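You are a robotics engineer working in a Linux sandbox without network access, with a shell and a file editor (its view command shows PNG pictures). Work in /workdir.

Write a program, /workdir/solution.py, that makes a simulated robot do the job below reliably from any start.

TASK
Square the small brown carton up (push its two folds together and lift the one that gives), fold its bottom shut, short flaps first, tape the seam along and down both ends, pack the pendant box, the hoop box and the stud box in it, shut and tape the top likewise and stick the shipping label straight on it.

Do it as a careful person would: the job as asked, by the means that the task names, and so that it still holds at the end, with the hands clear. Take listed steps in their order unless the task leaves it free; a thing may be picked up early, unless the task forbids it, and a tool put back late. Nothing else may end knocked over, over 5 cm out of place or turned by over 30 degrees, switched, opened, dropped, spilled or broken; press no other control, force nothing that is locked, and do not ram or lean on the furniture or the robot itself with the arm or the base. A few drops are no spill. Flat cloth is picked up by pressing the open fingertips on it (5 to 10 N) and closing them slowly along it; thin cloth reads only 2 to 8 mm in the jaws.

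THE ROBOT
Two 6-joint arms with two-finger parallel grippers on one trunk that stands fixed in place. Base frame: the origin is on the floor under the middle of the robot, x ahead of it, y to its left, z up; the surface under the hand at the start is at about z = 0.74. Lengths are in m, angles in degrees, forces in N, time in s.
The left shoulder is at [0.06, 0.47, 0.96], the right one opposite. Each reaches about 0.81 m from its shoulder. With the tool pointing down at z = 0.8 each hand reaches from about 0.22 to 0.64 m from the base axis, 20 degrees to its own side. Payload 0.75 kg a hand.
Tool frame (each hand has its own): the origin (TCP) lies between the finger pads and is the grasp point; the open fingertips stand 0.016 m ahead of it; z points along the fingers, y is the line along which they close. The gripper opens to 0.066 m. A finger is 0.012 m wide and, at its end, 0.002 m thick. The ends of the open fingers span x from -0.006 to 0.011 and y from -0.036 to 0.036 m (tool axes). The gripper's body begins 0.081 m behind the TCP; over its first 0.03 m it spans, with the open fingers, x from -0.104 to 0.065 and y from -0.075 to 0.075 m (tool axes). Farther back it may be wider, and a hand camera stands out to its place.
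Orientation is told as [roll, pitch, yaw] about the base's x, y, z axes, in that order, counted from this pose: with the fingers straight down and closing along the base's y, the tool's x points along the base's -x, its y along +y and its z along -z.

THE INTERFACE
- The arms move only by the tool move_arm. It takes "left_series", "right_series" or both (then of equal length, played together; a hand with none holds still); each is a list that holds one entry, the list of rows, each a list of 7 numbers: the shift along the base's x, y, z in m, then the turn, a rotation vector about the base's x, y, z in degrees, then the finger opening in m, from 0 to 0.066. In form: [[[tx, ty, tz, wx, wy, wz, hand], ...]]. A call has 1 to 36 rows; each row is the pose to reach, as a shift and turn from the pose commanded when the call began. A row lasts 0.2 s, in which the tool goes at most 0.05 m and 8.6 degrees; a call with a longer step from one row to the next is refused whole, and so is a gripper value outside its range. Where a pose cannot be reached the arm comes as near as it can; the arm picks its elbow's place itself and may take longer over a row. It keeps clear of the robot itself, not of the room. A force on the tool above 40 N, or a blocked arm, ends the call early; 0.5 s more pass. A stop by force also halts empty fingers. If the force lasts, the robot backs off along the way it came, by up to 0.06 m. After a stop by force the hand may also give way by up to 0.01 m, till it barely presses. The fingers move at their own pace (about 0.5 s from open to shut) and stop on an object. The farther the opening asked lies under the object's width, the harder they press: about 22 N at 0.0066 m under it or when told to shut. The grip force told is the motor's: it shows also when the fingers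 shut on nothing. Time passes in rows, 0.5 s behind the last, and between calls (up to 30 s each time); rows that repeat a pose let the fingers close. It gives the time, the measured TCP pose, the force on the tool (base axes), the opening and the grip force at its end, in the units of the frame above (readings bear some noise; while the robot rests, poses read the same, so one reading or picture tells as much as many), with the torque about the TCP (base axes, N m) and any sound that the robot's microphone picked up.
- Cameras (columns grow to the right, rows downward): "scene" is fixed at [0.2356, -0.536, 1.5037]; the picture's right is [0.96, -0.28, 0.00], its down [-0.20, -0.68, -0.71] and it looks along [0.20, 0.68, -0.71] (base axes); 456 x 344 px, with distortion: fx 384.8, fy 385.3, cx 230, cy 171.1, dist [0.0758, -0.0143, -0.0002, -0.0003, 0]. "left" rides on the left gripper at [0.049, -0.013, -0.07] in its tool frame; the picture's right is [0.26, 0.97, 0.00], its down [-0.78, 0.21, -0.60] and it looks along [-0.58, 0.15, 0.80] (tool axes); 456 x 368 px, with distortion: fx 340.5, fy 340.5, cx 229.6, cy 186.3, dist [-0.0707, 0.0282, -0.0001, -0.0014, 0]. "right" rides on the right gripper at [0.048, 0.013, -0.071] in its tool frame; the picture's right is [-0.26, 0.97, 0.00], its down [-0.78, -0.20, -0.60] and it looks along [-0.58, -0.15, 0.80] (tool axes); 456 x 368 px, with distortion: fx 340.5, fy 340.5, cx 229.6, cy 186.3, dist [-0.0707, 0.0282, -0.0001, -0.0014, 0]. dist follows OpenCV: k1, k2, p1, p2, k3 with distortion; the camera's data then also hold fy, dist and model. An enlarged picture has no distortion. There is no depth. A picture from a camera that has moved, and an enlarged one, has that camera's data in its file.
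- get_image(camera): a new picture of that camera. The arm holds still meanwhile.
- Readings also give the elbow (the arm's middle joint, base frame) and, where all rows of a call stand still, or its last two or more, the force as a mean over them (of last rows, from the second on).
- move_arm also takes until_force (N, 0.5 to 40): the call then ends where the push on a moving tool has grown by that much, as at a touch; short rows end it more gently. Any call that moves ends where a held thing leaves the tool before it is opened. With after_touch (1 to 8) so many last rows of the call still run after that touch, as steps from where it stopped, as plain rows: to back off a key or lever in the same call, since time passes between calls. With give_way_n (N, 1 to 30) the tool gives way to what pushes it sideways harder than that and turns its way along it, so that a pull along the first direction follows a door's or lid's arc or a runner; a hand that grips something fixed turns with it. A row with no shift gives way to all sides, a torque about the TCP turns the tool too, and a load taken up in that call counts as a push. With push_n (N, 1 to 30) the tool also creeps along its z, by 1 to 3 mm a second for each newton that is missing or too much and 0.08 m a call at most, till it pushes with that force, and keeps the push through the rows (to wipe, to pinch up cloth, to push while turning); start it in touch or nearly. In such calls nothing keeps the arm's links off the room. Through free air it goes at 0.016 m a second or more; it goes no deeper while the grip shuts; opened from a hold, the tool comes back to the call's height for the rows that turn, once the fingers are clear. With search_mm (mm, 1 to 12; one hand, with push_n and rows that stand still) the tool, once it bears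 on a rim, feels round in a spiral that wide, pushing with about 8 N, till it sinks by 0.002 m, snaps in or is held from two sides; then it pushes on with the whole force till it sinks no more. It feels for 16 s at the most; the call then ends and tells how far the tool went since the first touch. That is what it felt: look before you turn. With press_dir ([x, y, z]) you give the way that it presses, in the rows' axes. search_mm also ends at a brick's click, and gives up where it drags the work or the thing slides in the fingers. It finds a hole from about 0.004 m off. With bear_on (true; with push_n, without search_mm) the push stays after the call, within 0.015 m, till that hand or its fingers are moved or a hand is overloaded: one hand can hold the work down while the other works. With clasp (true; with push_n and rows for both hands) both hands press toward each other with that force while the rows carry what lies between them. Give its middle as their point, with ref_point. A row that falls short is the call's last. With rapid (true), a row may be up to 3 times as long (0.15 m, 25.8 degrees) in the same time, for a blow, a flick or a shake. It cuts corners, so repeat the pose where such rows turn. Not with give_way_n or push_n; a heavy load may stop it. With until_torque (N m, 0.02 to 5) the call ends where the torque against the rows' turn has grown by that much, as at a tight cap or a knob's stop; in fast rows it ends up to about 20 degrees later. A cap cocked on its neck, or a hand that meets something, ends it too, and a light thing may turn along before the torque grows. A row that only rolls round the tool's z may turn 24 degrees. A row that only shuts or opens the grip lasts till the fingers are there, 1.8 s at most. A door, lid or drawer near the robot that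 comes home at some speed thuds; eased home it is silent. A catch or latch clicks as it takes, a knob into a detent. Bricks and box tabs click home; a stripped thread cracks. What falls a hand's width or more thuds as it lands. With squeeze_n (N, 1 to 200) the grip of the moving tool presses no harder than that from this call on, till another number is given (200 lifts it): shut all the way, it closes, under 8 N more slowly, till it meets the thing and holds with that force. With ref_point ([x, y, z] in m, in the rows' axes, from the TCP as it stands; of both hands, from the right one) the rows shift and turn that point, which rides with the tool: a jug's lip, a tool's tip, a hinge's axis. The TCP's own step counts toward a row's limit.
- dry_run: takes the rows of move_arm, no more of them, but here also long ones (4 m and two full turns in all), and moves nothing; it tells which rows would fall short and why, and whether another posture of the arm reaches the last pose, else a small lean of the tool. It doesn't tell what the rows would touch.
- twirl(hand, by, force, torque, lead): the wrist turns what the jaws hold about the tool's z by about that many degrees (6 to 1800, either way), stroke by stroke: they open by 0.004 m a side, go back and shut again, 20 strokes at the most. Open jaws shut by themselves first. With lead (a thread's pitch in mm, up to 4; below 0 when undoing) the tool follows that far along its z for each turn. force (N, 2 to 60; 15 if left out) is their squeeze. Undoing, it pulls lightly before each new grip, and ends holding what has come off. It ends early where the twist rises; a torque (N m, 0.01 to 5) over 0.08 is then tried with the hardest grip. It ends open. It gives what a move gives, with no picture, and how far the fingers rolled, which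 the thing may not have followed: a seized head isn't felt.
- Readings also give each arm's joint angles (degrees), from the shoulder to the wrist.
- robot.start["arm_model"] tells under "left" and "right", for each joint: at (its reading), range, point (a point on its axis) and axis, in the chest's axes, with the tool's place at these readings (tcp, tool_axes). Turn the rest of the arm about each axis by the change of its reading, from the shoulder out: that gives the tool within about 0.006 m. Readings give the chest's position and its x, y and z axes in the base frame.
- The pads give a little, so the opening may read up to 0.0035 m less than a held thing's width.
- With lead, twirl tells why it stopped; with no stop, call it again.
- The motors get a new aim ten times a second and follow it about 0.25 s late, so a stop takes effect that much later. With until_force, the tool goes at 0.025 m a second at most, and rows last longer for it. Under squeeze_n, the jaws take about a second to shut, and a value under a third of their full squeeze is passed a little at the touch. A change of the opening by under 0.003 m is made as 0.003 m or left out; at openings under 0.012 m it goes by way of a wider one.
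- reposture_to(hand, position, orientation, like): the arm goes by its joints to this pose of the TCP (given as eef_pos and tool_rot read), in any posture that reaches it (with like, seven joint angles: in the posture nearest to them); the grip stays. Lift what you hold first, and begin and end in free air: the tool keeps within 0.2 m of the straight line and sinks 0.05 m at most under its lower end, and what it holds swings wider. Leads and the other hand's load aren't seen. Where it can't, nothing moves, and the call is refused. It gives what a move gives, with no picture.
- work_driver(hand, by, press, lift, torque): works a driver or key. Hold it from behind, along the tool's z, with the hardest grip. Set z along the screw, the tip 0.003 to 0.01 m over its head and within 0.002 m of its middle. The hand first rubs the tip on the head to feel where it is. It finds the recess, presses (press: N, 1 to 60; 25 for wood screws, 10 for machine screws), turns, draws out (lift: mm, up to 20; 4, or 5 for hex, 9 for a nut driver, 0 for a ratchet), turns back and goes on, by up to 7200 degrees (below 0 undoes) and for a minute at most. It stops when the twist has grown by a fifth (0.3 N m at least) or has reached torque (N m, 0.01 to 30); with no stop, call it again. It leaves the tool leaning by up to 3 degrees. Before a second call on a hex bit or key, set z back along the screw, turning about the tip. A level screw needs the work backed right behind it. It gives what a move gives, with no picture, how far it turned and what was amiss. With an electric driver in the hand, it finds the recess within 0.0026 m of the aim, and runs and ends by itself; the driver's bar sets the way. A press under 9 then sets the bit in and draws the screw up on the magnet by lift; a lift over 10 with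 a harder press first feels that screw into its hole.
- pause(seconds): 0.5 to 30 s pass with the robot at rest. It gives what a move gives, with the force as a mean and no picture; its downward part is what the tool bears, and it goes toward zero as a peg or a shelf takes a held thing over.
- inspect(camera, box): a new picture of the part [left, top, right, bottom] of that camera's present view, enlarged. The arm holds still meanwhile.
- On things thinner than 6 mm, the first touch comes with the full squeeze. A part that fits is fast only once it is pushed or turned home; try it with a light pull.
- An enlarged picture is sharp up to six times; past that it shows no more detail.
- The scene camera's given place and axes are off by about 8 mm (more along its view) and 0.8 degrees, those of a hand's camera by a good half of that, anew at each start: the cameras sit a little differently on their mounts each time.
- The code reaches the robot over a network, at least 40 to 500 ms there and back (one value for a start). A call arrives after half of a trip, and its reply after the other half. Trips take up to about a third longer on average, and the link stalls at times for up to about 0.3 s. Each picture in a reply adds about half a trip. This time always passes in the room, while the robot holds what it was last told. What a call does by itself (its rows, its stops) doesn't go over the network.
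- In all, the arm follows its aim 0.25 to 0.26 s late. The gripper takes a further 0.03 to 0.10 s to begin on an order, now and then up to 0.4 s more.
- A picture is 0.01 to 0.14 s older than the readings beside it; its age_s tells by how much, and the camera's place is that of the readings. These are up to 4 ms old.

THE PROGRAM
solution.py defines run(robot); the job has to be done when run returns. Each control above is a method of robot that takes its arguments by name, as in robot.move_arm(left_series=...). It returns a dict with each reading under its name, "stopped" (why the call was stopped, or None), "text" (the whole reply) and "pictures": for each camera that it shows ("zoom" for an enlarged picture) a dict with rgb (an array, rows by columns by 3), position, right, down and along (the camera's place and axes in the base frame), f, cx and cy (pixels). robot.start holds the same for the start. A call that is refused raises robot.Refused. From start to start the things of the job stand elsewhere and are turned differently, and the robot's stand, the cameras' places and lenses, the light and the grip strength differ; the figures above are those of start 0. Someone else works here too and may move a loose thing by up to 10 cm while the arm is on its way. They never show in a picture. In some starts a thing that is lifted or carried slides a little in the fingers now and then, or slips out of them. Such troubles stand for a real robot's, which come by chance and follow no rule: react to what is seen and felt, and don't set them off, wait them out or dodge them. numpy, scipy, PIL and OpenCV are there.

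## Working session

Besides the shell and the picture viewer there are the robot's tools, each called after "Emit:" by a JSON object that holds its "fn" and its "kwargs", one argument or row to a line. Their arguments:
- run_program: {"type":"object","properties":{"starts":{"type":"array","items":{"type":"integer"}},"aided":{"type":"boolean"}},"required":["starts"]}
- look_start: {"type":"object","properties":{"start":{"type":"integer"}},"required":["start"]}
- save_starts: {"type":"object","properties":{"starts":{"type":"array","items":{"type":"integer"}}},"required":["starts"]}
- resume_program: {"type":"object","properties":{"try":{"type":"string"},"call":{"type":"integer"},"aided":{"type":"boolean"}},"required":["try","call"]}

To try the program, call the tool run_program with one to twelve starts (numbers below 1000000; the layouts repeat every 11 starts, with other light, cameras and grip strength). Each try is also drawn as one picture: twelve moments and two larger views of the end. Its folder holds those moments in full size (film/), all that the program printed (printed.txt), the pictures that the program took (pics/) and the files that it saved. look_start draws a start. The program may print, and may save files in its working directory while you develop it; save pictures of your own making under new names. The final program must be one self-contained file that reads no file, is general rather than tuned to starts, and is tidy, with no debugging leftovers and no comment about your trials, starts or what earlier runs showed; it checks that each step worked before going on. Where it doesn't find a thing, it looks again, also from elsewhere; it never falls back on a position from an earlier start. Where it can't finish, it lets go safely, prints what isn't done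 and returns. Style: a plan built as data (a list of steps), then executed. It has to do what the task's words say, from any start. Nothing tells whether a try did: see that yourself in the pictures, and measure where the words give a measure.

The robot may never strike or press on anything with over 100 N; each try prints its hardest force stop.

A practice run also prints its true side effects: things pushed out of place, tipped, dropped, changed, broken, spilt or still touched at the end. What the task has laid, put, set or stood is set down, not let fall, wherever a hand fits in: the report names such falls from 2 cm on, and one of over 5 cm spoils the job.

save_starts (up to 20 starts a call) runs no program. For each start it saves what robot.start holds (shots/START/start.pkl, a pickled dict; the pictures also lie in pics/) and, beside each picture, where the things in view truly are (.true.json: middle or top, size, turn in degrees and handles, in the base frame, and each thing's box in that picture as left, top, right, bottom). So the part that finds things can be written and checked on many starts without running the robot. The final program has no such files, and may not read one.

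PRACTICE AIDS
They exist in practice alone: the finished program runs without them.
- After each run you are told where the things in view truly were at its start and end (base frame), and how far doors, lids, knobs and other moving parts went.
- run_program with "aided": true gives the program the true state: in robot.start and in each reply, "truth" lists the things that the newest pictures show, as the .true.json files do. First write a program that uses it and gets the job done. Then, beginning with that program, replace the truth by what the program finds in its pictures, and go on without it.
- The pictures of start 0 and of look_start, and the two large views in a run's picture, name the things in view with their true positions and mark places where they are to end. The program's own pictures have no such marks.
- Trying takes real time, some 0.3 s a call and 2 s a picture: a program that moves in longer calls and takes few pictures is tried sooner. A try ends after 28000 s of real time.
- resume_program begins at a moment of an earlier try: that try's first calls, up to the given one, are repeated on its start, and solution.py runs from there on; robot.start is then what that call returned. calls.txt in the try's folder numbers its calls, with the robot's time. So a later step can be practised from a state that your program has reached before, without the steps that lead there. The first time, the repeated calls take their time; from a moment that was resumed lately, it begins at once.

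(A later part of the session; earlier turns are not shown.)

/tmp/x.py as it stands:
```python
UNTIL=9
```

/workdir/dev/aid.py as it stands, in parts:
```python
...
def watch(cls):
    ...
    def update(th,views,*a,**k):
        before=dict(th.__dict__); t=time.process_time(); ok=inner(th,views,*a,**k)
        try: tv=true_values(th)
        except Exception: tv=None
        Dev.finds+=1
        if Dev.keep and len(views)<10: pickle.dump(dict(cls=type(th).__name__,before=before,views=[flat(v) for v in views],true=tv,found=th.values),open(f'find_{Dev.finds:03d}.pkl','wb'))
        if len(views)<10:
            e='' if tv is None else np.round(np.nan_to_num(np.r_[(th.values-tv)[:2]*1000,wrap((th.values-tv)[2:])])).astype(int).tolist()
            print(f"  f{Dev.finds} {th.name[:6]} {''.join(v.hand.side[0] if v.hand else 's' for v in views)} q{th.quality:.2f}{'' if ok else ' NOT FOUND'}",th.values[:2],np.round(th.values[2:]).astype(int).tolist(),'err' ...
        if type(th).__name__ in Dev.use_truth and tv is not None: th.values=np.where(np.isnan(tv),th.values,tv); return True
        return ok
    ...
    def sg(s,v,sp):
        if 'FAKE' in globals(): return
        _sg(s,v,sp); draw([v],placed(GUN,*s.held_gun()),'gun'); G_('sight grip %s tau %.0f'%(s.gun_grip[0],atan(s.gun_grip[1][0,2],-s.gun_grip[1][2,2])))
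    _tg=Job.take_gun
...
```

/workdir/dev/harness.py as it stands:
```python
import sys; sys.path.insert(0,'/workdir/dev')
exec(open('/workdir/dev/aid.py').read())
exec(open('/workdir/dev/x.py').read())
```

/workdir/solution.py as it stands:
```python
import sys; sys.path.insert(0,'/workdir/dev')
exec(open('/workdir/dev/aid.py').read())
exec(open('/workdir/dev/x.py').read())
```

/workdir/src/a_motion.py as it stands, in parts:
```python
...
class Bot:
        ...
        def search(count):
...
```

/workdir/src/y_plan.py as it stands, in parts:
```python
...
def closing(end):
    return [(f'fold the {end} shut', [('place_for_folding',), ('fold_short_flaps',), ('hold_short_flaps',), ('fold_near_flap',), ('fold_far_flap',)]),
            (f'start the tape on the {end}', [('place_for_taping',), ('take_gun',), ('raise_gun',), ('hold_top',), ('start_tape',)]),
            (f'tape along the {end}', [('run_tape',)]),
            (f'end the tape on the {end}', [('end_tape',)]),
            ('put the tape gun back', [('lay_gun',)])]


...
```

```bash
cd /workdir && cat > dev/dig.py <<'EOF'
"""dig.py run : digest of the logs;  dig.py run/start call before after : lines round a call"""
import re,glob,sys,numpy as np
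def short(l,w=150): return re.sub(r'\[ ','[',re.sub(r'(?<!\d)0\.','.',re.sub(r' +',' ',l))).strip()[:w]
if len(sys.argv)>2:
    r,s=sys.argv[1].split('/'); L=open(glob.glob(f'/workdir/runs/{r}_start{s}/log.txt')[0]).read().split('\n')
    i=next(k for k,l in enumerate(L) if re.search(sys.argv[2],l)); b,a=map(int,sys.argv[3:5])
    print(*[short(l,170) for l in L[max(0,i-b):i+a+1] if 'heard: rip' not in l],sep='\n'); sys.exit()
for f in sorted(glob.glob(f'/workdir/runs/{sys.argv[1]}*/log.txt')):
    L=open(f).read().split('\n'); print('--',f.split('/')[-2]); seam=[]; step=''; bad=[]; box=''
    for l in L:
        if l.startswith('=='): step=l.split()[1]
        m=re.match(r' +\d+ \[(.*?)\] F .* roller \[(.*?)\]',l)
        if m: seam.append((np.array(m[1].split(),float),np.array(m[2].split(),int)))
        if 'sight grip' in l: seam=[]
        if "'end_tape'" in l and seam and l.startswith('=='):
            W=[[r for a,r in seam if len(a)==4 and a[3]*e>5] for e in (1,-1)]; T=[r[1] for a,r in seam if len(a)==5]
            print('  tape',*[f"wall n{[int(r[1]) for r in w[-6::2]]} z{min(r[2] for r in w)}" for w in W if w],'top',list(map(int,T)))
        m=re.match(r'  f(\d+) (\S+).* q(\S+) .*err \[(.*?)\]',l)
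        if m and 'NOT' not in l:
            e=np.array(m[4].split(','),int)
            if abs(e[:2]).max()>6 or abs(e[2])>4: bad.append(f'{step}:f{m[1]}{m[2][:2]}{e[:3].tolist()}'.replace(' ',''))
        if 'NOT FOUND' in l: bad.append(f'{step}:{l.split()[0]}{l.split()[1][:2]}?')
        if ('   #' in l and not re.search('heard: (rip|snap)|hardest press|stopped',l)) or l.startswith('roll:'): print(' ',step,short(l,110))
        if '| pend' in l: box=short(l)
        if l.startswith('    label'): box+=' '+short(l,34)
    print(' ',box); bad and print('  finds',*bad)
EOF
python3 dev/dig.py 109
```

```text
-- 109_start66
  tape wall n[3] z-49 wall n[-8, -6, -5] z-51 top [2, 0, 0, -2, 1]
  tape wall n[2] z-46 wall n[-1, -12, -14] z-46 top [3, 1, 1, -2, -2]
  | pend [67 26 24] y8 t0 a0 | hoop [-72 22 24] y0 t0 a0 | stud [-2 18 22] y0 t4 a0 label [-3 -38 0] yaw -1.8 0 [.835,
  finds 26:f51ca[-1,-81,0] 29:f57ca[-7,-2,-1] 34:f62ca[1,9,0] 36:f63ca[25,-3,0]
-- 109_start69
  tape wall n[13] z-42 wall n[-5, -5] z-49 top [0, 0, 0, 2, 2]
  tape wall n[8] z-45 wall n[0, -5, 0] z-46 top [5, 3, 0, 2, 2]
  | pend [70 -1 24] y-15 t0 a60 | hoop [-69 21 24] y-0 t0 a0 | stud [3 19 24] y-0 t0 a0 label [-1 -38 0] yaw 1.3 0 [.835, 
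  finds 4:f22ca[-2,-25,-1] 5:f23ca[-2,-23,0] 21:f44pe[5,15,1]
-- 109_start71
  tape wall n[9, 17, -4] z-49 wall n[-3, -1, 1] z-44 top [6, 3, 4, 8, 5]
  tape wall n[11] z-45 wall n[2, -1] z-48 top [11, 8, 8, 8, 9]
  | pend [68 1 24] y-6 t0 a0 | hoop [-73 22 24] y1 t0 a0 | stud [0 22 22] y1 t4 a0 label [0 -37 0] yaw 3.2 0 [.835, .
  finds 21:f39pe[2,15,1] 26:f44ca[-4,-205,0] 32:f53ta? 32:f55ta? 32:f57ta? 32:f59ta? 32:f63ta? 32:f65ta?
-- 109_start72
  tape wall n[10] z-47 wall n[-5, -2, -2] z-49 top [3, 2, 2, 4, 8]
  tape wall n[7] z-44 wall n[-2, -7] z-43 top [2, 1, -1, -1, 7]
  | pend [66 4 24] y-12 t0 a0 | hoop [-70 21 24] y1 t0 a0 | stud [3 23 22] y1 t4 a0 label [-4 -39 0] yaw 3.1 0 [.835, 
  finds 0:f8st[8,-5,0] 0:f13ho? 21:f39pe[7,10,0] 25:f43st[8,-7,0] 41:f67la?
-- 109_start75
  tape wall n[-1] z-48 wall n[-6, -6, -7] z-46 top [3, 2, 0, -1, -1]
  | pend [72 21 24] y2 t0 a28 | hoop [-78 22 24] y3 t0 a0
  finds 0:f12st? 4:f27ca[-1,-8,1] 25:f56ca[0,-203,-2] 25:f57st[296,653,-21] 25:f58ca[0,-203,-3]
-- 109_start76
  tape wall n[8] z-48 wall n[-9, -7, -9] z-49 top [3, 5, 3, 0, 0]
  tape wall n[9] z-42 wall n[-4, -7, -6] z-47 top [0, -3, -2, -4, -2]
  | pend [70 25 24] y3 t0 a0 | hoop [-64 -1 25] y13 t0 a0 | stud [0 17 24] y-0 t0 a0 label [2 -37 0] yaw -.0 0 [.835, .
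  finds 2:f15ca? 2:f16ca? 2:f17ca? 2:f18ca? 2:f21ca? 2:f22ca? 2:f23ca? 2:f24ca? 2:f27ca? 2:f28ca? 2:f29ca? 2:f30ca? 23:f64ho[4,18,0] 26:f67ca[-2,-202,0]
```

```bash
cd /workdir; ls; wc -l src/*; cat dev/x.py; cat dev/build.sh; ls -d */ | head -50
```

```text
dev
pics
runs
shots
solution.py
src
start0
     5 src/0_head.txt
   443 src/a_motion.py
   213 src/b_sight.py
   151 src/c_fit.py
   253 src/d_things.py
   226 src/e_job.py
    65 src/f_boxes.py
   129 src/g_erect.py
   147 src/g_fold.py
   111 src/h_move.py
   212 src/i_tape.py
    61 src/j_pack.py
   124 src/k_label.py
    51 src/y_plan.py
  2191 total
Dev.show=('roll','why')
#!/bin/bash
# build.sh: the real solution.py; build.sh dev: the harness
cd /workdir
if [ "$1" = dev ]; then cp dev/harness.py solution.py; else cat src/0_head.txt src/[a-y]_*.py > solution.py; cp solution.py dev/built_$(date +%H%M).py; wc -l solution.py; fi
dev/
pics/
runs/
shots/
src/
start0/
```

```bash
cd /workdir; cat src/0_head.txt src/a_motion.py src/b_sight.py
```

```text
"""Sets a flat carton up, tapes its bottom, packs three boxes in it, tapes its top and labels it.

The hand cameras first look at the table from many sides, which tells the errors of the joints and the cameras.
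Things are found by fitting their edges to the pictures. PLAN, at the end, lists the steps of the job.
"""
import contextlib
import copy
import functools
import itertools
import re

import cv2
import numpy as np
from scipy.optimize import least_squares
from scipy.sparse import coo_matrix
from scipy.sparse.csgraph import connected_components
from scipy.spatial.transform import Rotation

# ---------------------------------------------------------------- geometry

TABLE = 0.74
X, Y, UP = np.eye(3)
DOWN = np.diag([-1.0, 1.0, -1.0])   # the tool's axes with the fingers straight down
OPEN = 0.066                        # widest opening of the fingers
TIP = 0.016                         # the fingertips stand this far ahead of the TCP


class Failed(Exception):
    """A step did not work out."""


def turn(vector):
    return Rotation.from_rotvec(np.radians(vector)).as_matrix()


def turn_of(matrix):
    return np.degrees(Rotation.from_matrix(matrix).as_rotvec())


def spin(angle):
    c, s = cos(angle), sin(angle)
    return np.array([[c, -s, 0], [s, c, 0], [0, 0, 1]])


def pitch(angle):
    c, s = cos(angle), sin(angle)
    return np.array([[c, 0, s], [0, 1, 0], [-s, 0, c]])


def cos(angle):
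    return np.cos(np.radians(angle))


def sin(angle):
    return np.sin(np.radians(angle))


def atan(y, x):
    return np.degrees(np.arctan2(y, x))


def wrap(angle, period=360):
    return (angle + period / 2) % period - period / 2


def norm(vector):
    return np.linalg.norm(vector, axis=-1)


def unit(vector):
    return np.asarray(vector, float) / norm(vector)[..., None]


def heading(vector):
    return atan(vector[1], vector[0])


def toward(angle):
    return np.array([cos(angle), sin(angle), 0])


def at_height(point, z):
    return np.array([point[0], point[1], z])


def arc(angle, along, radius):
    """The point at that angle above a level direction."""
    return radius * (cos(angle) * along + sin(angle) * UP)


def frame(z, x):
    z = unit(z)
    x = unit(x - z * (x @ z))
    return np.column_stack([x, np.cross(z, x), z])


def tilt(course, lean, roll=0):
    """The tool leaning from straight down to point along a course; roll 0 has the camera below."""
    return spin(course) @ pitch(-lean) @ DOWN @ spin(roll)


def by_tip(tip, axes, opening=None):
    """The pose that puts the fingertips at a place."""
    return tip - TIP * axes[:, 2], axes, opening


# ---------------------------------------------------------------- arms

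JOINTS = [0, 1, 3, 4, 5, 6]                         # the readings that belong to real joints
UPPER_ARM, FOREARM, WRIST = (0.0596, 0.3), 0.3, 0.1997
LAG = np.array([.25, .68, .55, .22, .18, .35])      # degrees that friction holds each joint back
STIFFNESS = np.array([55, 300, 265, 48, 48, 10])  # N m for each radian
# Balls that fill the hand, in the tool's axes: x, y, z and radius. The first six move with the fingers.
GRIPPER = np.array([(0, 0, .008, .008), (0, 0, .008, .008), (.004, -.002, -.022, .012), (.004, .002, -.022, .012),
                    (.008, -.007, -.052, .015), (.008, .007, -.052, .015), (0, -.057, -.095, .02), (0, .057, -.095, .02),
                    (0, 0, -.1, .035), (.046, 0, -.082, .022), (-.095, 0, -.118, .026), (-.055, 0, -.135, .022),
                    (0, 0, -.15, .036), (0, 0, -.2, .04)])
NOTHING = np.zeros((0, 4))


class Hand:
    """One arm. p, R, w and q are what is wanted of it, pos and rot where it truly is."""

    def __init__(self, bot, side):
        self.bot, self.side = bot, side
        self.sign = 1 if side == 'left' else -1
        model = bot.last['arm_model'][side]
        self.shoulder = np.add(model['point'][1], bot.last['chest position'])
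        self.limits = np.array(model['range'])[JOINTS] + [2, -2]
        self.offset = np.zeros(6)       # true joint angles less their readings
        self.sag = np.zeros(6)          # readings less the command, at rest
        self.way = np.zeros(6)          # the sense in which each joint last turned
        self.load = NOTHING             # balls that fill what the hand holds
        self.taken = None               # the poses by which it took up a box or the gun, and its joint angles at the last
        self.w = float(np.clip(self.width, 0, OPEN))
        self.halt()

    def reading(self, name):
        return np.array(self.bot.last[f'{self.side}_{name}'])

    @property
    def width(self):
        return self.reading('gripper_width')

    @property
    def force(self):
        return self.reading('ft_force')

    @property
    def q_read(self):
        return self.reading('joint angles')[JOINTS]

    @property
    def pose_read(self):
        return self.reading('eef_pos'), Rotation.from_euler('xyz', self.reading('tool_rot'), True).as_matrix() @ DOWN

    @property
    def pos(self):
        return self.pose_read[0] + self.fk(self.q_read + self.offset)[0] - self.fk(self.q_read)[0]

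    @property
    def rot(self):
        return self.fk(self.q_read + self.offset)[1]

    @property
    def lag(self):
        return self.pos - self.p

    def chain(self, q):
        base = spin(-self.sign * q[0])
        elbow = self.shoulder + base @ pitch(q[1]) @ [UPPER_ARM[0], 0, UPPER_ARM[1]]
        fore = base @ pitch(q[1] + q[2])
        return elbow, elbow + FOREARM * fore[:, 2], fore @ spin(-self.sign * q[3]) @ pitch(q[4]) @ spin(-self.sign * q[5])

    def fk(self, q):
        _, wrist, axes = self.chain(q)
        return wrist + WRIST * axes[:, 2], axes

    def postures(self, p, axes):
        """The joint angles that reach a pose."""
        d = p - WRIST * axes[:, 2] - self.shoulder
        upper, kink = np.hypot(*UPPER_ARM), atan(*UPPER_ARM)
        c = (d @ d - upper ** 2 - FOREARM ** 2) / (2 * upper * FOREARM)
        if not -0.88 < c < 0.995:
            return []
        bend = np.degrees(np.arccos(c))
        lift = atan(np.hypot(d[0], d[1]), d[2]) - atan(FOREARM * sin(bend), upper + FOREARM * c) - kink
        m = (spin(heading(d)) @ pitch(lift + bend + kink)).T @ axes
        a, b, g = atan(m[1, 2], m[0, 2]), atan(np.hypot(m[0, 2], m[1, 2]), m[2, 2]), atan(m[2, 1], -m[2, 0])
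        both = [np.array([-self.sign * heading(d), lift, bend + kink,
                          wrap(k - self.sign * a), s * b, wrap(k - self.sign * g)]) for k, s in ((0, 1), (180, -1))]
        return [q for q in both if np.all((q > self.limits[:, 0]) & (q < self.limits[:, 1]))]

    def follow(self, q, poses):
        """The joint angles along a path, as far as the arm gets without a change of posture."""
        path = []
        for pose in poses:
            near = [s for s in self.postures(pose[0], pose[1]) if abs(s - q).max() < 50]
            if not near:
                break
            q = near[0]
            path.append(q)
        return path

    def pressing(self, pose, force, point):
        """The pose to aim at, so that the soft arm stands at a pose and pushes with a force at a point."""
        q = min(self.postures(*pose[:2]), key=lambda q: abs(q - self.q).max(), default=None)
        if q is None:
            return pose
        lever = (point - pose[0]) @ pose[1]
        moved = np.array([p + axes @ lever for p, axes in map(self.fk, q + np.degrees(np.eye(6) / 1000))])
        return (*self.fk(q + np.degrees(1000 * (moved - point) @ force / STIFFNESS)), *pose[2:])

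    def balls(self, q):
        """Balls that fill the forearm, the hand and its load: their middles for each row of joint angles, and radii."""
        q = np.atleast_2d(q) * [-self.sign, 1, 1, -self.sign, 1, -self.sign]
        upper, fore = (Rotation.from_euler('ZY', np.c_[q[:, 0], bend], True) for bend in (q[:, 1], q[:, 1] + q[:, 2]))
        elbow = self.shoulder + upper.apply([UPPER_ARM[0], 0, UPPER_ARM[1]])
        arm = elbow[:, None] + fore.apply(UP)[:, None] * np.linspace(0, FOREARM, 7)[:, None]
        held = np.vstack([GRIPPER, self.load]) + [0, 0, WRIST, 0]
        held[:6, 1] += np.tile([-0.5, 0.5], 3) * self.width
        axes = (fore * Rotation.from_euler('ZYZ', q[:, 3:], True)).as_matrix()
        hand = arm[:, -1:] + held[:, :3] @ axes.transpose(0, 2, 1)
        return np.concatenate([hand, arm[:, :-1]], 1), np.r_[held[:, 3], [0.035] * 6]

    def halt(self):
        """Takes the place where the arm stands for its command."""
        self.command, self.way = self.pose_read, np.zeros(6)
        self.p, self.R, self.q = self.pos, self.rot, self.q_read + self.offset

    def aim(self, q, way):
        return q - self.offset + LAG * way - self.sag

    def trim(self):
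        """At rest in free air, what is left between the wanted and the reached angles is sag."""
        if abs(self.q[4]) > 8:
            self.sag = np.clip(self.sag + self.q_read + self.offset - self.q, -4, 4)


def densify(start, poses, step, swing):
    """Fills in rows between poses for one or both hands; None keeps the value before."""
    now, rows = list(start), []
    for k in range(max(map(len, poses))):
        goals = [[a if b is None else b for a, b in itertools.zip_longest(c, track[min(k, len(track) - 1)])]
                 for c, track in zip(now, poses)]
        turns = [turn_of(g[1] @ c[1].T) for c, g in zip(now, goals)]
        n = max(max(norm(g[0] - c[0]) / step, norm(t) / swing) for c, g, t in zip(now, goals, turns))
        n = max(1, int(np.ceil(n - 1e-6)))
        for f in np.arange(1, n + 1) / n:
            rows.append([(c[0] + (g[0] - c[0]) * f, turn(t * f) @ c[1], c[2] + (g[2] - c[2]) * f)
                         for c, g, t in zip(now, goals, turns)])
        now = goals
    return list(zip(*rows))


class Block:
    """One or more upright boxes that the arms keep clear of."""

    def __init__(self, centre, size, top, yaw=0):
        self.centre, self.half, self.top, self.axes = np.atleast_2d(centre)[:, :2], np.array(size) / 2, top, spin(yaw)[:2, :2]

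    def distance(self, points):
        beside = abs((points[..., None, :2] - self.centre) @ self.axes) - self.half
        return np.maximum(beside.max(-1), points[..., 2:] - self.top).min(-1)


class Bot:
    """Moves the two arms in true coordinates."""

    def __init__(self, robot):
        self.robot, self.last, self.heard = robot, robot.start, ''
        self.left, self.right = self.hands = Hand(self, 'left'), Hand(self, 'right')
        self.blocks = {'table': Block((1, 0), (1.7, 3), TABLE), 'stand': Block((0, 0), (0.356, 1.3), 0.833)}

    def call(self, name, **arguments):
        try:
            reply = getattr(self.robot, name)(**arguments)
        except self.robot.Refused as refusal:
            raise Failed(f'{name} is refused: {refusal}') from None
        if 'left_eef_pos' in reply:
            self.last = reply
        self.heard += ' '.join(re.findall(r'heard: (.*)', reply['text']))
        return reply

    def play(self, tracks, step=0.035, swing=6.5, free=False, **options):
        """Takes one or both hands through poses (place, axes, opening)."""
        hands = list(tracks)
        dense = densify([(h.p, h.R, h.w) for h in hands], [tracks[h] for h in hands], step, swing)
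        rows = {h: self.rows(h, poses) for h, poses in zip(hands, dense)}
        for first in range(0, len(dense[0]), 36):
            part = {h: rows[h][first:first + 36] for h in hands}
            series = {f'{h.side}_series': [[[*map(float, p - h.command[0]), *map(float, turn_of(R @ h.command[1].T)),
                                             float(np.clip(pose[2], 0, OPEN))] for (p, R), pose, *_ in part[h]]]
                      for h in hands}
            reply = self.call('move_arm', **series, **options)
            for h in hands:
                h.command, (h.p, h.R, h.w), h.q, h.way = part[h][-1]
            if reply['stopped'] or any('out of reach' in key for key in reply):
                row = re.search(r'row (\d+)', reply['stopped'] or '')
                for h in hands:
                    h.w = part[h][min(int(row[1]), len(part[h])) - 1 if row else -1][1][2]
                    h.halt()
                raise Failed(reply['stopped'] or 'a hand falls short of its aim')
        if free:
            for h in hands:
                h.trim()

    @staticmethod
    def rows(hand, poses):
        path = hand.follow(hand.q, poses)
        if len(path) < len(poses):
            raise Failed(f'the {hand.side} hand cannot reach {np.round(poses[len(path)][0], 3)}')
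        rows, last, way, (p, axes) = [], hand.q, hand.way, hand.command
        for pose, q in zip(poses, path):
            way, last = np.clip(way + (q - last) / 0.06, -1, 1), q
            goal = hand.fk(hand.aim(q, way))
            shift, swing = goal[0] - p, turn_of(goal[1] @ axes.T)
            p = p + shift * min(1, 0.049 / (norm(shift) + 1e-9))
            axes = turn(swing * min(1, 8.4 / (norm(swing) + 1e-9))) @ axes
            rows.append(((p, axes), pose, q, way))
        return rows

    def go(self, hand, *poses, **options):
        self.play({hand: poses}, **options)

    def fly(self, hand, *poses, **options):
        self.play({hand: poses}, free=True, **options)

    def shift(self, hand, vector, **options):
        self.go(hand, (hand.p + vector,), **options)

    def grip(self, hand, opening, **options):
        self.go(hand, (None, None, opening), **options)

    def settle(self, goals, most=0.02):
        """Aims beyond the goals till the hands are truly there."""
        for _ in range(3):
            if max(norm(h.pos - goal) for h, goal in goals.items()) > 0.0015:
                self.play({h: [(goal + np.clip(h.p - h.pos, -most, most),)] for h, goal in goals.items()})

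    def track(self, hand, poses, most=0.015, **options):
        """Goes from pose to pose, making up at each for what the hand fell short at the one before."""
        lead = np.zeros(3)
        for p, *rest in poses:
            self.go(hand, (p + lead, *rest), **options)
            lead = np.clip(lead - 0.8 * (hand.pos - p), -most, most)

    def clearance(self, hand, q, ignore=()):
        """For each row of joint angles, the distance from the things round the arm."""
        middles, radii = hand.balls(q)
        return np.min([block.distance(middles) - radii for name, block in self.blocks.items() if name not in ignore], (0, 2))

    def apart(self, hand, q):
        """For each row of joint angles, the distance from the other arm."""
        other = self.hands[hand is self.left]
        (middles, radii), (others, their_radii) = hand.balls(q), other.balls(other.q)
        return (norm(middles[:, :, None] - others) - radii[:, None] - their_radii).min((1, 2))

    def posture_for(self, hand, poses, ignore=(), margin=0.008):
        """Joint angles at the first pose from which the arm can go through all poses, or None."""
        dense = densify([(poses[0][0], poses[0][1], 0)], [poses], 0.03, 8)[0]
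        best = None, -np.inf
< truncated lines 363-374 >
...e, margin)
        if goal is None:
            raise Failed(f'the {hand.side} hand has no posture for {np.round(poses[0][0], 3)}')
        if len(poses[0]) > 2 and poses[0][2] is not None and abs(poses[0][2] - hand.w) > 0.002:
            self.grip(hand, poses[0][2])
        self.move_joints(hand, goal)

    def move_joints(self, hand, goal):
        """Goes by the joints, and by way of other postures where the direct way is not free.
        A hand with a load keeps pointing downward."""
        def room(q):
            middles = hand.balls(q)[0]
            hanging = middles[:, 13, 2] - middles[:, 12, 2] + 0.015 if len(hand.load) else 1
            return np.minimum(np.minimum(self.clearance(hand, q), self.apart(hand, q) - 0.01), hanging)

        def score(corners):
            path = np.vstack([np.linspace(a, b, int(abs(b - a).max() / 4) + 2) for a, b in zip(corners, corners[1:])])
            near_ends = [left + abs(path - end).max(1) / 1500 for left, end in zip(at_ends, corners[[0, -1]])]
            short = (room(path) - np.min(near_ends, 0).clip(max=0.03)).min()
            return min(short, 0) - abs(np.diff(corners, axis=0) * [1, 1, 1, 0.4, 0.6, 0.3]).sum() / 40000, short

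        def search(count):
            line = corners = np.linspace(hand.q, goal, count + 2)
            result = score(line)
            for number in range(900):
                trial = (line if number < 150 else corners).copy()
                trial[1:-1] += chance.normal(0, 1, (count, 6)) * [20, 20, 20, 30, 25, 30] * chance.choice([0.15, 0.4, 1.2])
                trial[1:-1] = np.clip(trial[1:-1], np.r_[-60, -42, 30, hand.limits[3:, 0] + 6], np.r_[110, 60, 150, hand.limits[3:, 1] - 6])
                result, corners = max((result, corners), (score(trial), trial), key=lambda pair: pair[0])
                if number > 300 and result[1] >= 0:
                    break
            return result, corners

        at_ends, chance = room([hand.q, goal]) - 0.004, np.random.default_rng(0)
        best = np.array([hand.q, goal])
        result = score(best)
        for attempt in range(14):
            if result[1] >= -0.001 * attempt:
                break
            result, best = max((result, best), search(2 + attempt % 2), key=lambda pair: pair[0])
        if result[1] < -0.018:
            raise Failed(f'the {hand.side} arm finds no free way')
        for a, b in zip(best, best[1:]):
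            for q in np.linspace(a, b, int(abs(b - a).max() / 70) + 2)[1:]:
                self.hop(hand, q)
        hand.trim()

    def hop(self, hand, q):
        way = np.clip(hand.way + (q - hand.q) / 0.06, -1, 1)
        aim = np.clip(hand.aim(q, way), *hand.limits.T)
        p, axes = hand.fk(aim)
        try:
            self.call('reposture_to', hand=hand.side, position=p.tolist(), like=np.insert(aim, 2, 0).tolist(),
                      orientation=Rotation.from_matrix(axes @ DOWN).as_euler('xyz', True).tolist())
        except Failed:
            if abs(q - hand.q).max() < 12:
                raise
            self.hop(hand, (hand.q + q) / 2)
            return self.hop(hand, q)
        if self.last['stopped']:
            hand.halt()
            raise Failed(self.last['stopped'])
        hand.command, hand.q, hand.way = (p, axes), q, way
        hand.p, hand.R = hand.fk(q)

    def touch(self, hand, direction, distance):
        """Steps along a direction till something stands in the way."""
        push = -hand.force @ direction
        for _ in range(int(distance / 0.003)):
            before = hand.pos
            self.shift(hand, 0.003 * direction)
            push, earlier = -hand.force @ direction, push
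            if (hand.pos - before) @ direction < 0.0006 and push > earlier + 3:
                return True
        return False


# ---------------------------------------------------------------- cameras

# Standard errors: the scene camera's place and turn, then for each arm its joints and its camera's place and turn.
ERRORS = np.r_[[0.006] * 3, [0.6] * 3, np.tile([.5, .5, .5, 2.5, 2.5, 2.5, .003, .003, .003, .4, .4, .4], 2)]
LID = TABLE + 0.034                             # the boxes' printed lids give the level
WOOD = (0, 0.25, 0.38)                          # lightness, redness and yellowness of the table and the card
LENS = np.array([0.0485, -0.013, -0.0705])      # the left camera in its tool's axes; the right one mirrors it
LENS_AXES = frame([-0.58, 0.15, 0.8], np.array([0.26, 0.97, 0]))


class View:
    """A picture freed of distortion, and the place from which it was taken."""

    def __init__(self, picture, hand=None):
        self.hand, self.q = hand, hand and hand.q_read
        self.focal = np.array([picture['f'], picture.get('fy', picture['f'])])
        self.middle = np.array([picture['cx'], picture['cy']])
        self.told = np.array(picture['position']), frame(picture['along'], np.array(picture['right']))
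        self.rgb = np.ascontiguousarray(picture['rgb'])
        self.size = self.rgb.shape[1::-1]
        if 'dist' in picture:
            matrix = np.r_[np.c_[np.diag(self.focal), self.middle], [UP]]
            maps = cv2.initUndistortRectifyMap(matrix, np.array(picture['dist']), None, matrix, self.size, cv2.CV_32F)
            self.rgb = cv2.remap(self.rgb, *maps, cv2.INTER_CUBIC, borderMode=cv2.BORDER_REPLICATE)

    def place(self, errors):
        """Sets the true place and axes, given the errors of the cameras and joints."""
        eye, axes = self.told
        if self.hand is None:
            self.eye, self.axes = eye + errors[:3], turn(errors[3:6]) @ axes
        else:
            own = errors[6:18] if self.hand.sign > 0 else errors[18:]
            (p, told), (true_p, true) = self.hand.fk(self.q), self.hand.fk(self.q + own[:6])
            self.eye = true_p + true @ (told.T @ (eye - p) + own[6:9])
            self.axes = true @ turn(own[9:]) @ told.T @ axes
        return self

    def project(self, points):
        local = (points - self.eye) @ self.axes
        return local[..., :2] / np.maximum(local[..., 2:], 0.01) * self.focal + self.middle

    def shows(self, pixels, border=3):
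        return np.all((pixels > border) & (pixels < np.subtract(self.size, border + 1)), -1)

    def local_rays(self, pixels):
        flat = (np.asarray(pixels, float) - self.middle) / self.focal
        return unit(np.concatenate([flat, np.ones_like(flat[..., :1])], -1))

    def on_level(self, pixels, z):
        """Where the rays through pixels meet a level plane."""
        rays = self.local_rays(pixels) @ self.axes.T
        return self.eye + rays * ((z - self.eye[2]) / np.minimum(rays[..., 2:], -0.02))

    def pixel_size(self, points):
        return norm(points - self.eye) / self.focal[0]

    def tones(self):
        """Lightness, redness and yellowness, as logarithms so that the light's strength drops out."""
        r, g, b = np.log(cv2.GaussianBlur(self.rgb.astype(np.float32), (0, 0), 0.9) + 10).transpose(2, 0, 1)
        return np.dstack([(r + g + b) / 3, r - g, g - b])

    def slopes(self):
        """The change of the tones along columns and rows, in units of a plain edge."""
        slopes = np.stack([cv2.Sobel(self.tones * np.float32([1, 2, 1.3]), cv2.CV_32F, 1 - k, k) / 8 for k in (0, 1)], 2)
        return slopes / max(0.018, 2.5 * np.median(np.sqrt((slopes ** 2).sum((2, 3)))))

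    def hues(self):
        """The tones set so that the wood has its known hue, which frees them of the camera's colour cast."""
        tones = self.tones[::3, ::3].reshape(-1, 3)
        wooden = (abs(tones[:, 1] - WOOD[1]) < 0.2) & (abs(tones[:, 2] - WOOD[2]) < 0.26) & (tones[:, 0] > 3.9)
        hues = self.tones - np.float32(np.median(tones[wooden], 0) - WOOD if wooden.sum() > 200 else (4.7, 0, 0))
        hues[..., 1:] /= np.maximum(norm(hues[..., 1:]) / 0.5, 1)[..., None]
        return hues

    def arms(self):
        """Where the picture is grey and not bright over some width, as the robot is."""
        dull = (norm(self.hues[..., 1:]) < 0.24) & (self.hues[..., 0] < 0.1)
        return cv2.dilate(cv2.morphologyEx(dull.astype(np.uint8), cv2.MORPH_OPEN, np.ones((7, 7))), np.ones((7, 7))) > 0

    def unprinted(self):
        """The same view with fine dark print wiped off."""
        view = copy.copy(self)
        view.rgb = cv2.morphologyEx(self.rgb, cv2.MORPH_CLOSE, cv2.getStructuringElement(cv2.MORPH_ELLIPSE, (9, 9)))
        for name in ('tones', 'slopes', 'hues'):
            view.__dict__.pop(name, None)
        return view

    def cover(self, middles, radii):
        """Counts balls as part of the arms."""
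        for middle, radius in zip(middles, radii):
            if (middle - self.eye) @ self.axes[:, 2] > radius:
                centre, size = self.project(middle).astype(int).tolist(), int(radius / self.pixel_size(middle))
                self.arms = cv2.circle(self.arms.astype(np.uint8), centre, size, 1, -1) > 0

    def at(self, image, pixels):
        column, row = np.clip(np.rint(pixels), 0, np.subtract(self.size, 1)).astype(int).T
        return image[row.T, column.T]


def features(view):
    """Rays to distinct spots of a picture, and their descriptions."""
    grey = cv2.cvtColor(view.rgb, cv2.COLOR_RGB2GRAY)
    bright = cv2.erode(cv2.blur(grey, (9, 9)), np.ones((7, 7))) > 0.45 * np.percentile(grey, 70)
    spots, looks = cv2.SIFT_create(900, contrastThreshold=0.015, enable_precise_upscale=True).detectAndCompute(
        grey, bright.astype(np.uint8))
    if looks is None:
        return np.zeros((0, 3)), np.zeros((0, 128))
    return view.local_rays([spot.pt for spot in spots]), np.sqrt(looks / looks.sum(1, keepdims=True))


def matches(a, b, seen_a, seen_b):
    """The pairs of spots that two views share."""
    if min(len(seen_a[0]), len(seen_b[0])) < 10:
        return np.zeros((0, 2), int)
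    likeness = seen_a[1] @ seen_b[1].T
    second, first = np.sqrt(2.001 - 2 * np.partition(likeness, -2, 1)[:, -2:].T)
    j = likeness.argmax(1)
    i = np.flatnonzero((first < 0.82 * second) & (likeness.argmax(0)[j] == np.arange(len(j))))
    rays_a, rays_b = seen_a[0][i], seen_b[0][j[i]]
    across = np.cross(rays_a @ a.axes.T, rays_b @ b.axes.T)
    near = abs(across @ (b.eye - a.eye)) < 0.06 * norm(across)
    if near.sum() >= 10:
        flat = [rays[near, :2] / rays[near, 2:] for rays in (rays_a, rays_b)]
        agree = cv2.findEssentialMat(*flat, np.eye(3), cv2.RANSAC, 0.99, 0.002, 300)[1]
        if agree is not None and agree.sum() >= 9:
            return np.c_[i, j[i]][near][agree.ravel() > 0]
    return np.zeros((0, 2), int)


def sightings(views):
    """For all spots seen three times or more: the view, the spot's number and the ray."""
    seen = [features(view) for view in views]
    first = np.cumsum([0] + [len(rays) for rays, _ in seen])
    links = np.vstack([matches(views[i], views[j], seen[i], seen[j]) + first[[i, j]]
                       for i, j in itertools.combinations(range(len(views)), 2) if views[i].hand or views[j].hand])
    spot = connected_components(coo_matrix((np.ones(len(links)), links.T), shape=(first[-1],) * 2), False)[1]
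    view = np.repeat(np.arange(len(views)), np.diff(first))
    _, pair, count = np.unique(spot * 1000 + view, return_inverse=True, return_counts=True)
    keep = count[pair] == 1
    keep &= np.bincount(spot, keep)[spot] >= 3
    return view[keep], np.unique(spot[keep], return_inverse=True)[1], np.vstack([rays for rays, _ in seen])[keep]


def adjust(views, errors):
    """Finds the errors with which the rays of all views meet. Also gives the spots and the well matched sightings."""
    view, spot, ray = sightings(views)
    gather = coo_matrix((np.ones(len(spot)), (spot, np.arange(len(spot))))).tocsr()

    def misses(guess, weight):
        for v in views:
            v.place(guess)
        eye, axes = np.array([v.eye for v in views])[view], np.array([v.axes for v in views])[view]
        along = np.einsum('nij,nj->ni', axes, ray)
        across = (np.eye(3) - along[:, :, None] * along[:, None]) * weight[:, None, None]
        points = np.linalg.solve((gather @ across.reshape(-1, 9)).reshape(-1, 3, 3) + 1e-9 * np.eye(3),
                                 (gather @ np.einsum('nij,nj->ni', across, eye))[..., None])[..., 0]
        local = np.einsum('nji,nj->ni', axes, points[spot] - eye)
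        return 340 * (local[:, :2] / np.maximum(local[:, 2:], 0.03) - ray[:, :2] / ray[:, 2:]), points

    def residuals(guess):
        miss, points = misses(guess, weight)
        return np.r_[(miss * np.sqrt(weight)[:, None]).ravel() / scale, (points[lids, 2] - LID) / 0.002]

    weight, lids = np.ones(len(spot)), []
    for round_ in range(18):
        miss, points = misses(errors, weight)
        scale = max(0.7, 1.2 * np.median(norm(miss)))
        weight = (1 + (norm(miss) / scale) ** 2) ** (-1 if round_ < 5 else -2) + 1e-6
        near = (abs(points[:, 2] - LID) < 0.01) & (gather @ (norm(miss) < 1.5) >= 4)
        if round_ >= 10 and near.sum() > 20:
            lids = near & (abs(points[:, 2] - np.median(points[near, 2])) < 0.002)
        now = residuals(errors)
        slope = np.array([(residuals(errors + step / 1000) - now) * 1000 for step in np.diag(ERRORS)])
        errors = errors - ERRORS * np.linalg.solve(slope @ slope.T + np.eye(len(errors)), slope @ now + errors / ERRORS)
    miss, points = misses(errors, weight)
    good = norm(miss) < 1.5
    return errors, points[np.bincount(spot, good) >= 3], np.bincount(view[good], minlength=len(views))


class Eyes:
    """Takes pictures and knows the errors of the cameras and joints."""

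    def __init__(self, bot):
        self.bot, self.errors = bot, np.zeros(len(ERRORS))
        self.whole = self.look()

    def look(self, hand=None):
        camera = hand.side if hand else 'scene'
        return View(self.bot.call('get_image', camera=camera)['pictures'][camera], hand).place(self.errors)

    def zoom(self, point, radius):
        """An enlarged scene picture of what lies round a point, or None if that is out of its sight."""
        middle = self.whole.project(point)
        half = radius * self.whole.focal[0] / norm(point - self.whole.eye) * np.array([1.15, 0.87])
        if not self.whole.shows(middle, -0.3 * half[1]):
            return None
        middle = np.clip(middle, half, self.whole.size - half)
        box = [int(edge) for edge in (*np.maximum(middle - half, 0), *(middle + half))]
        return View(self.bot.call('inspect', camera='scene', box=box)['pictures']['zoom']).place(self.errors)

    def calibrate(self, views):
        self.errors, points, counts = adjust(views, self.errors)
        self.whole.place(self.errors)
        for hand, offset in zip(self.bot.hands, (self.errors[6:12], self.errors[18:24])):
            hand.q, hand.offset = hand.q + offset - hand.offset, offset
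            hand.p, hand.R = hand.fk(hand.q)
        return points, counts
```

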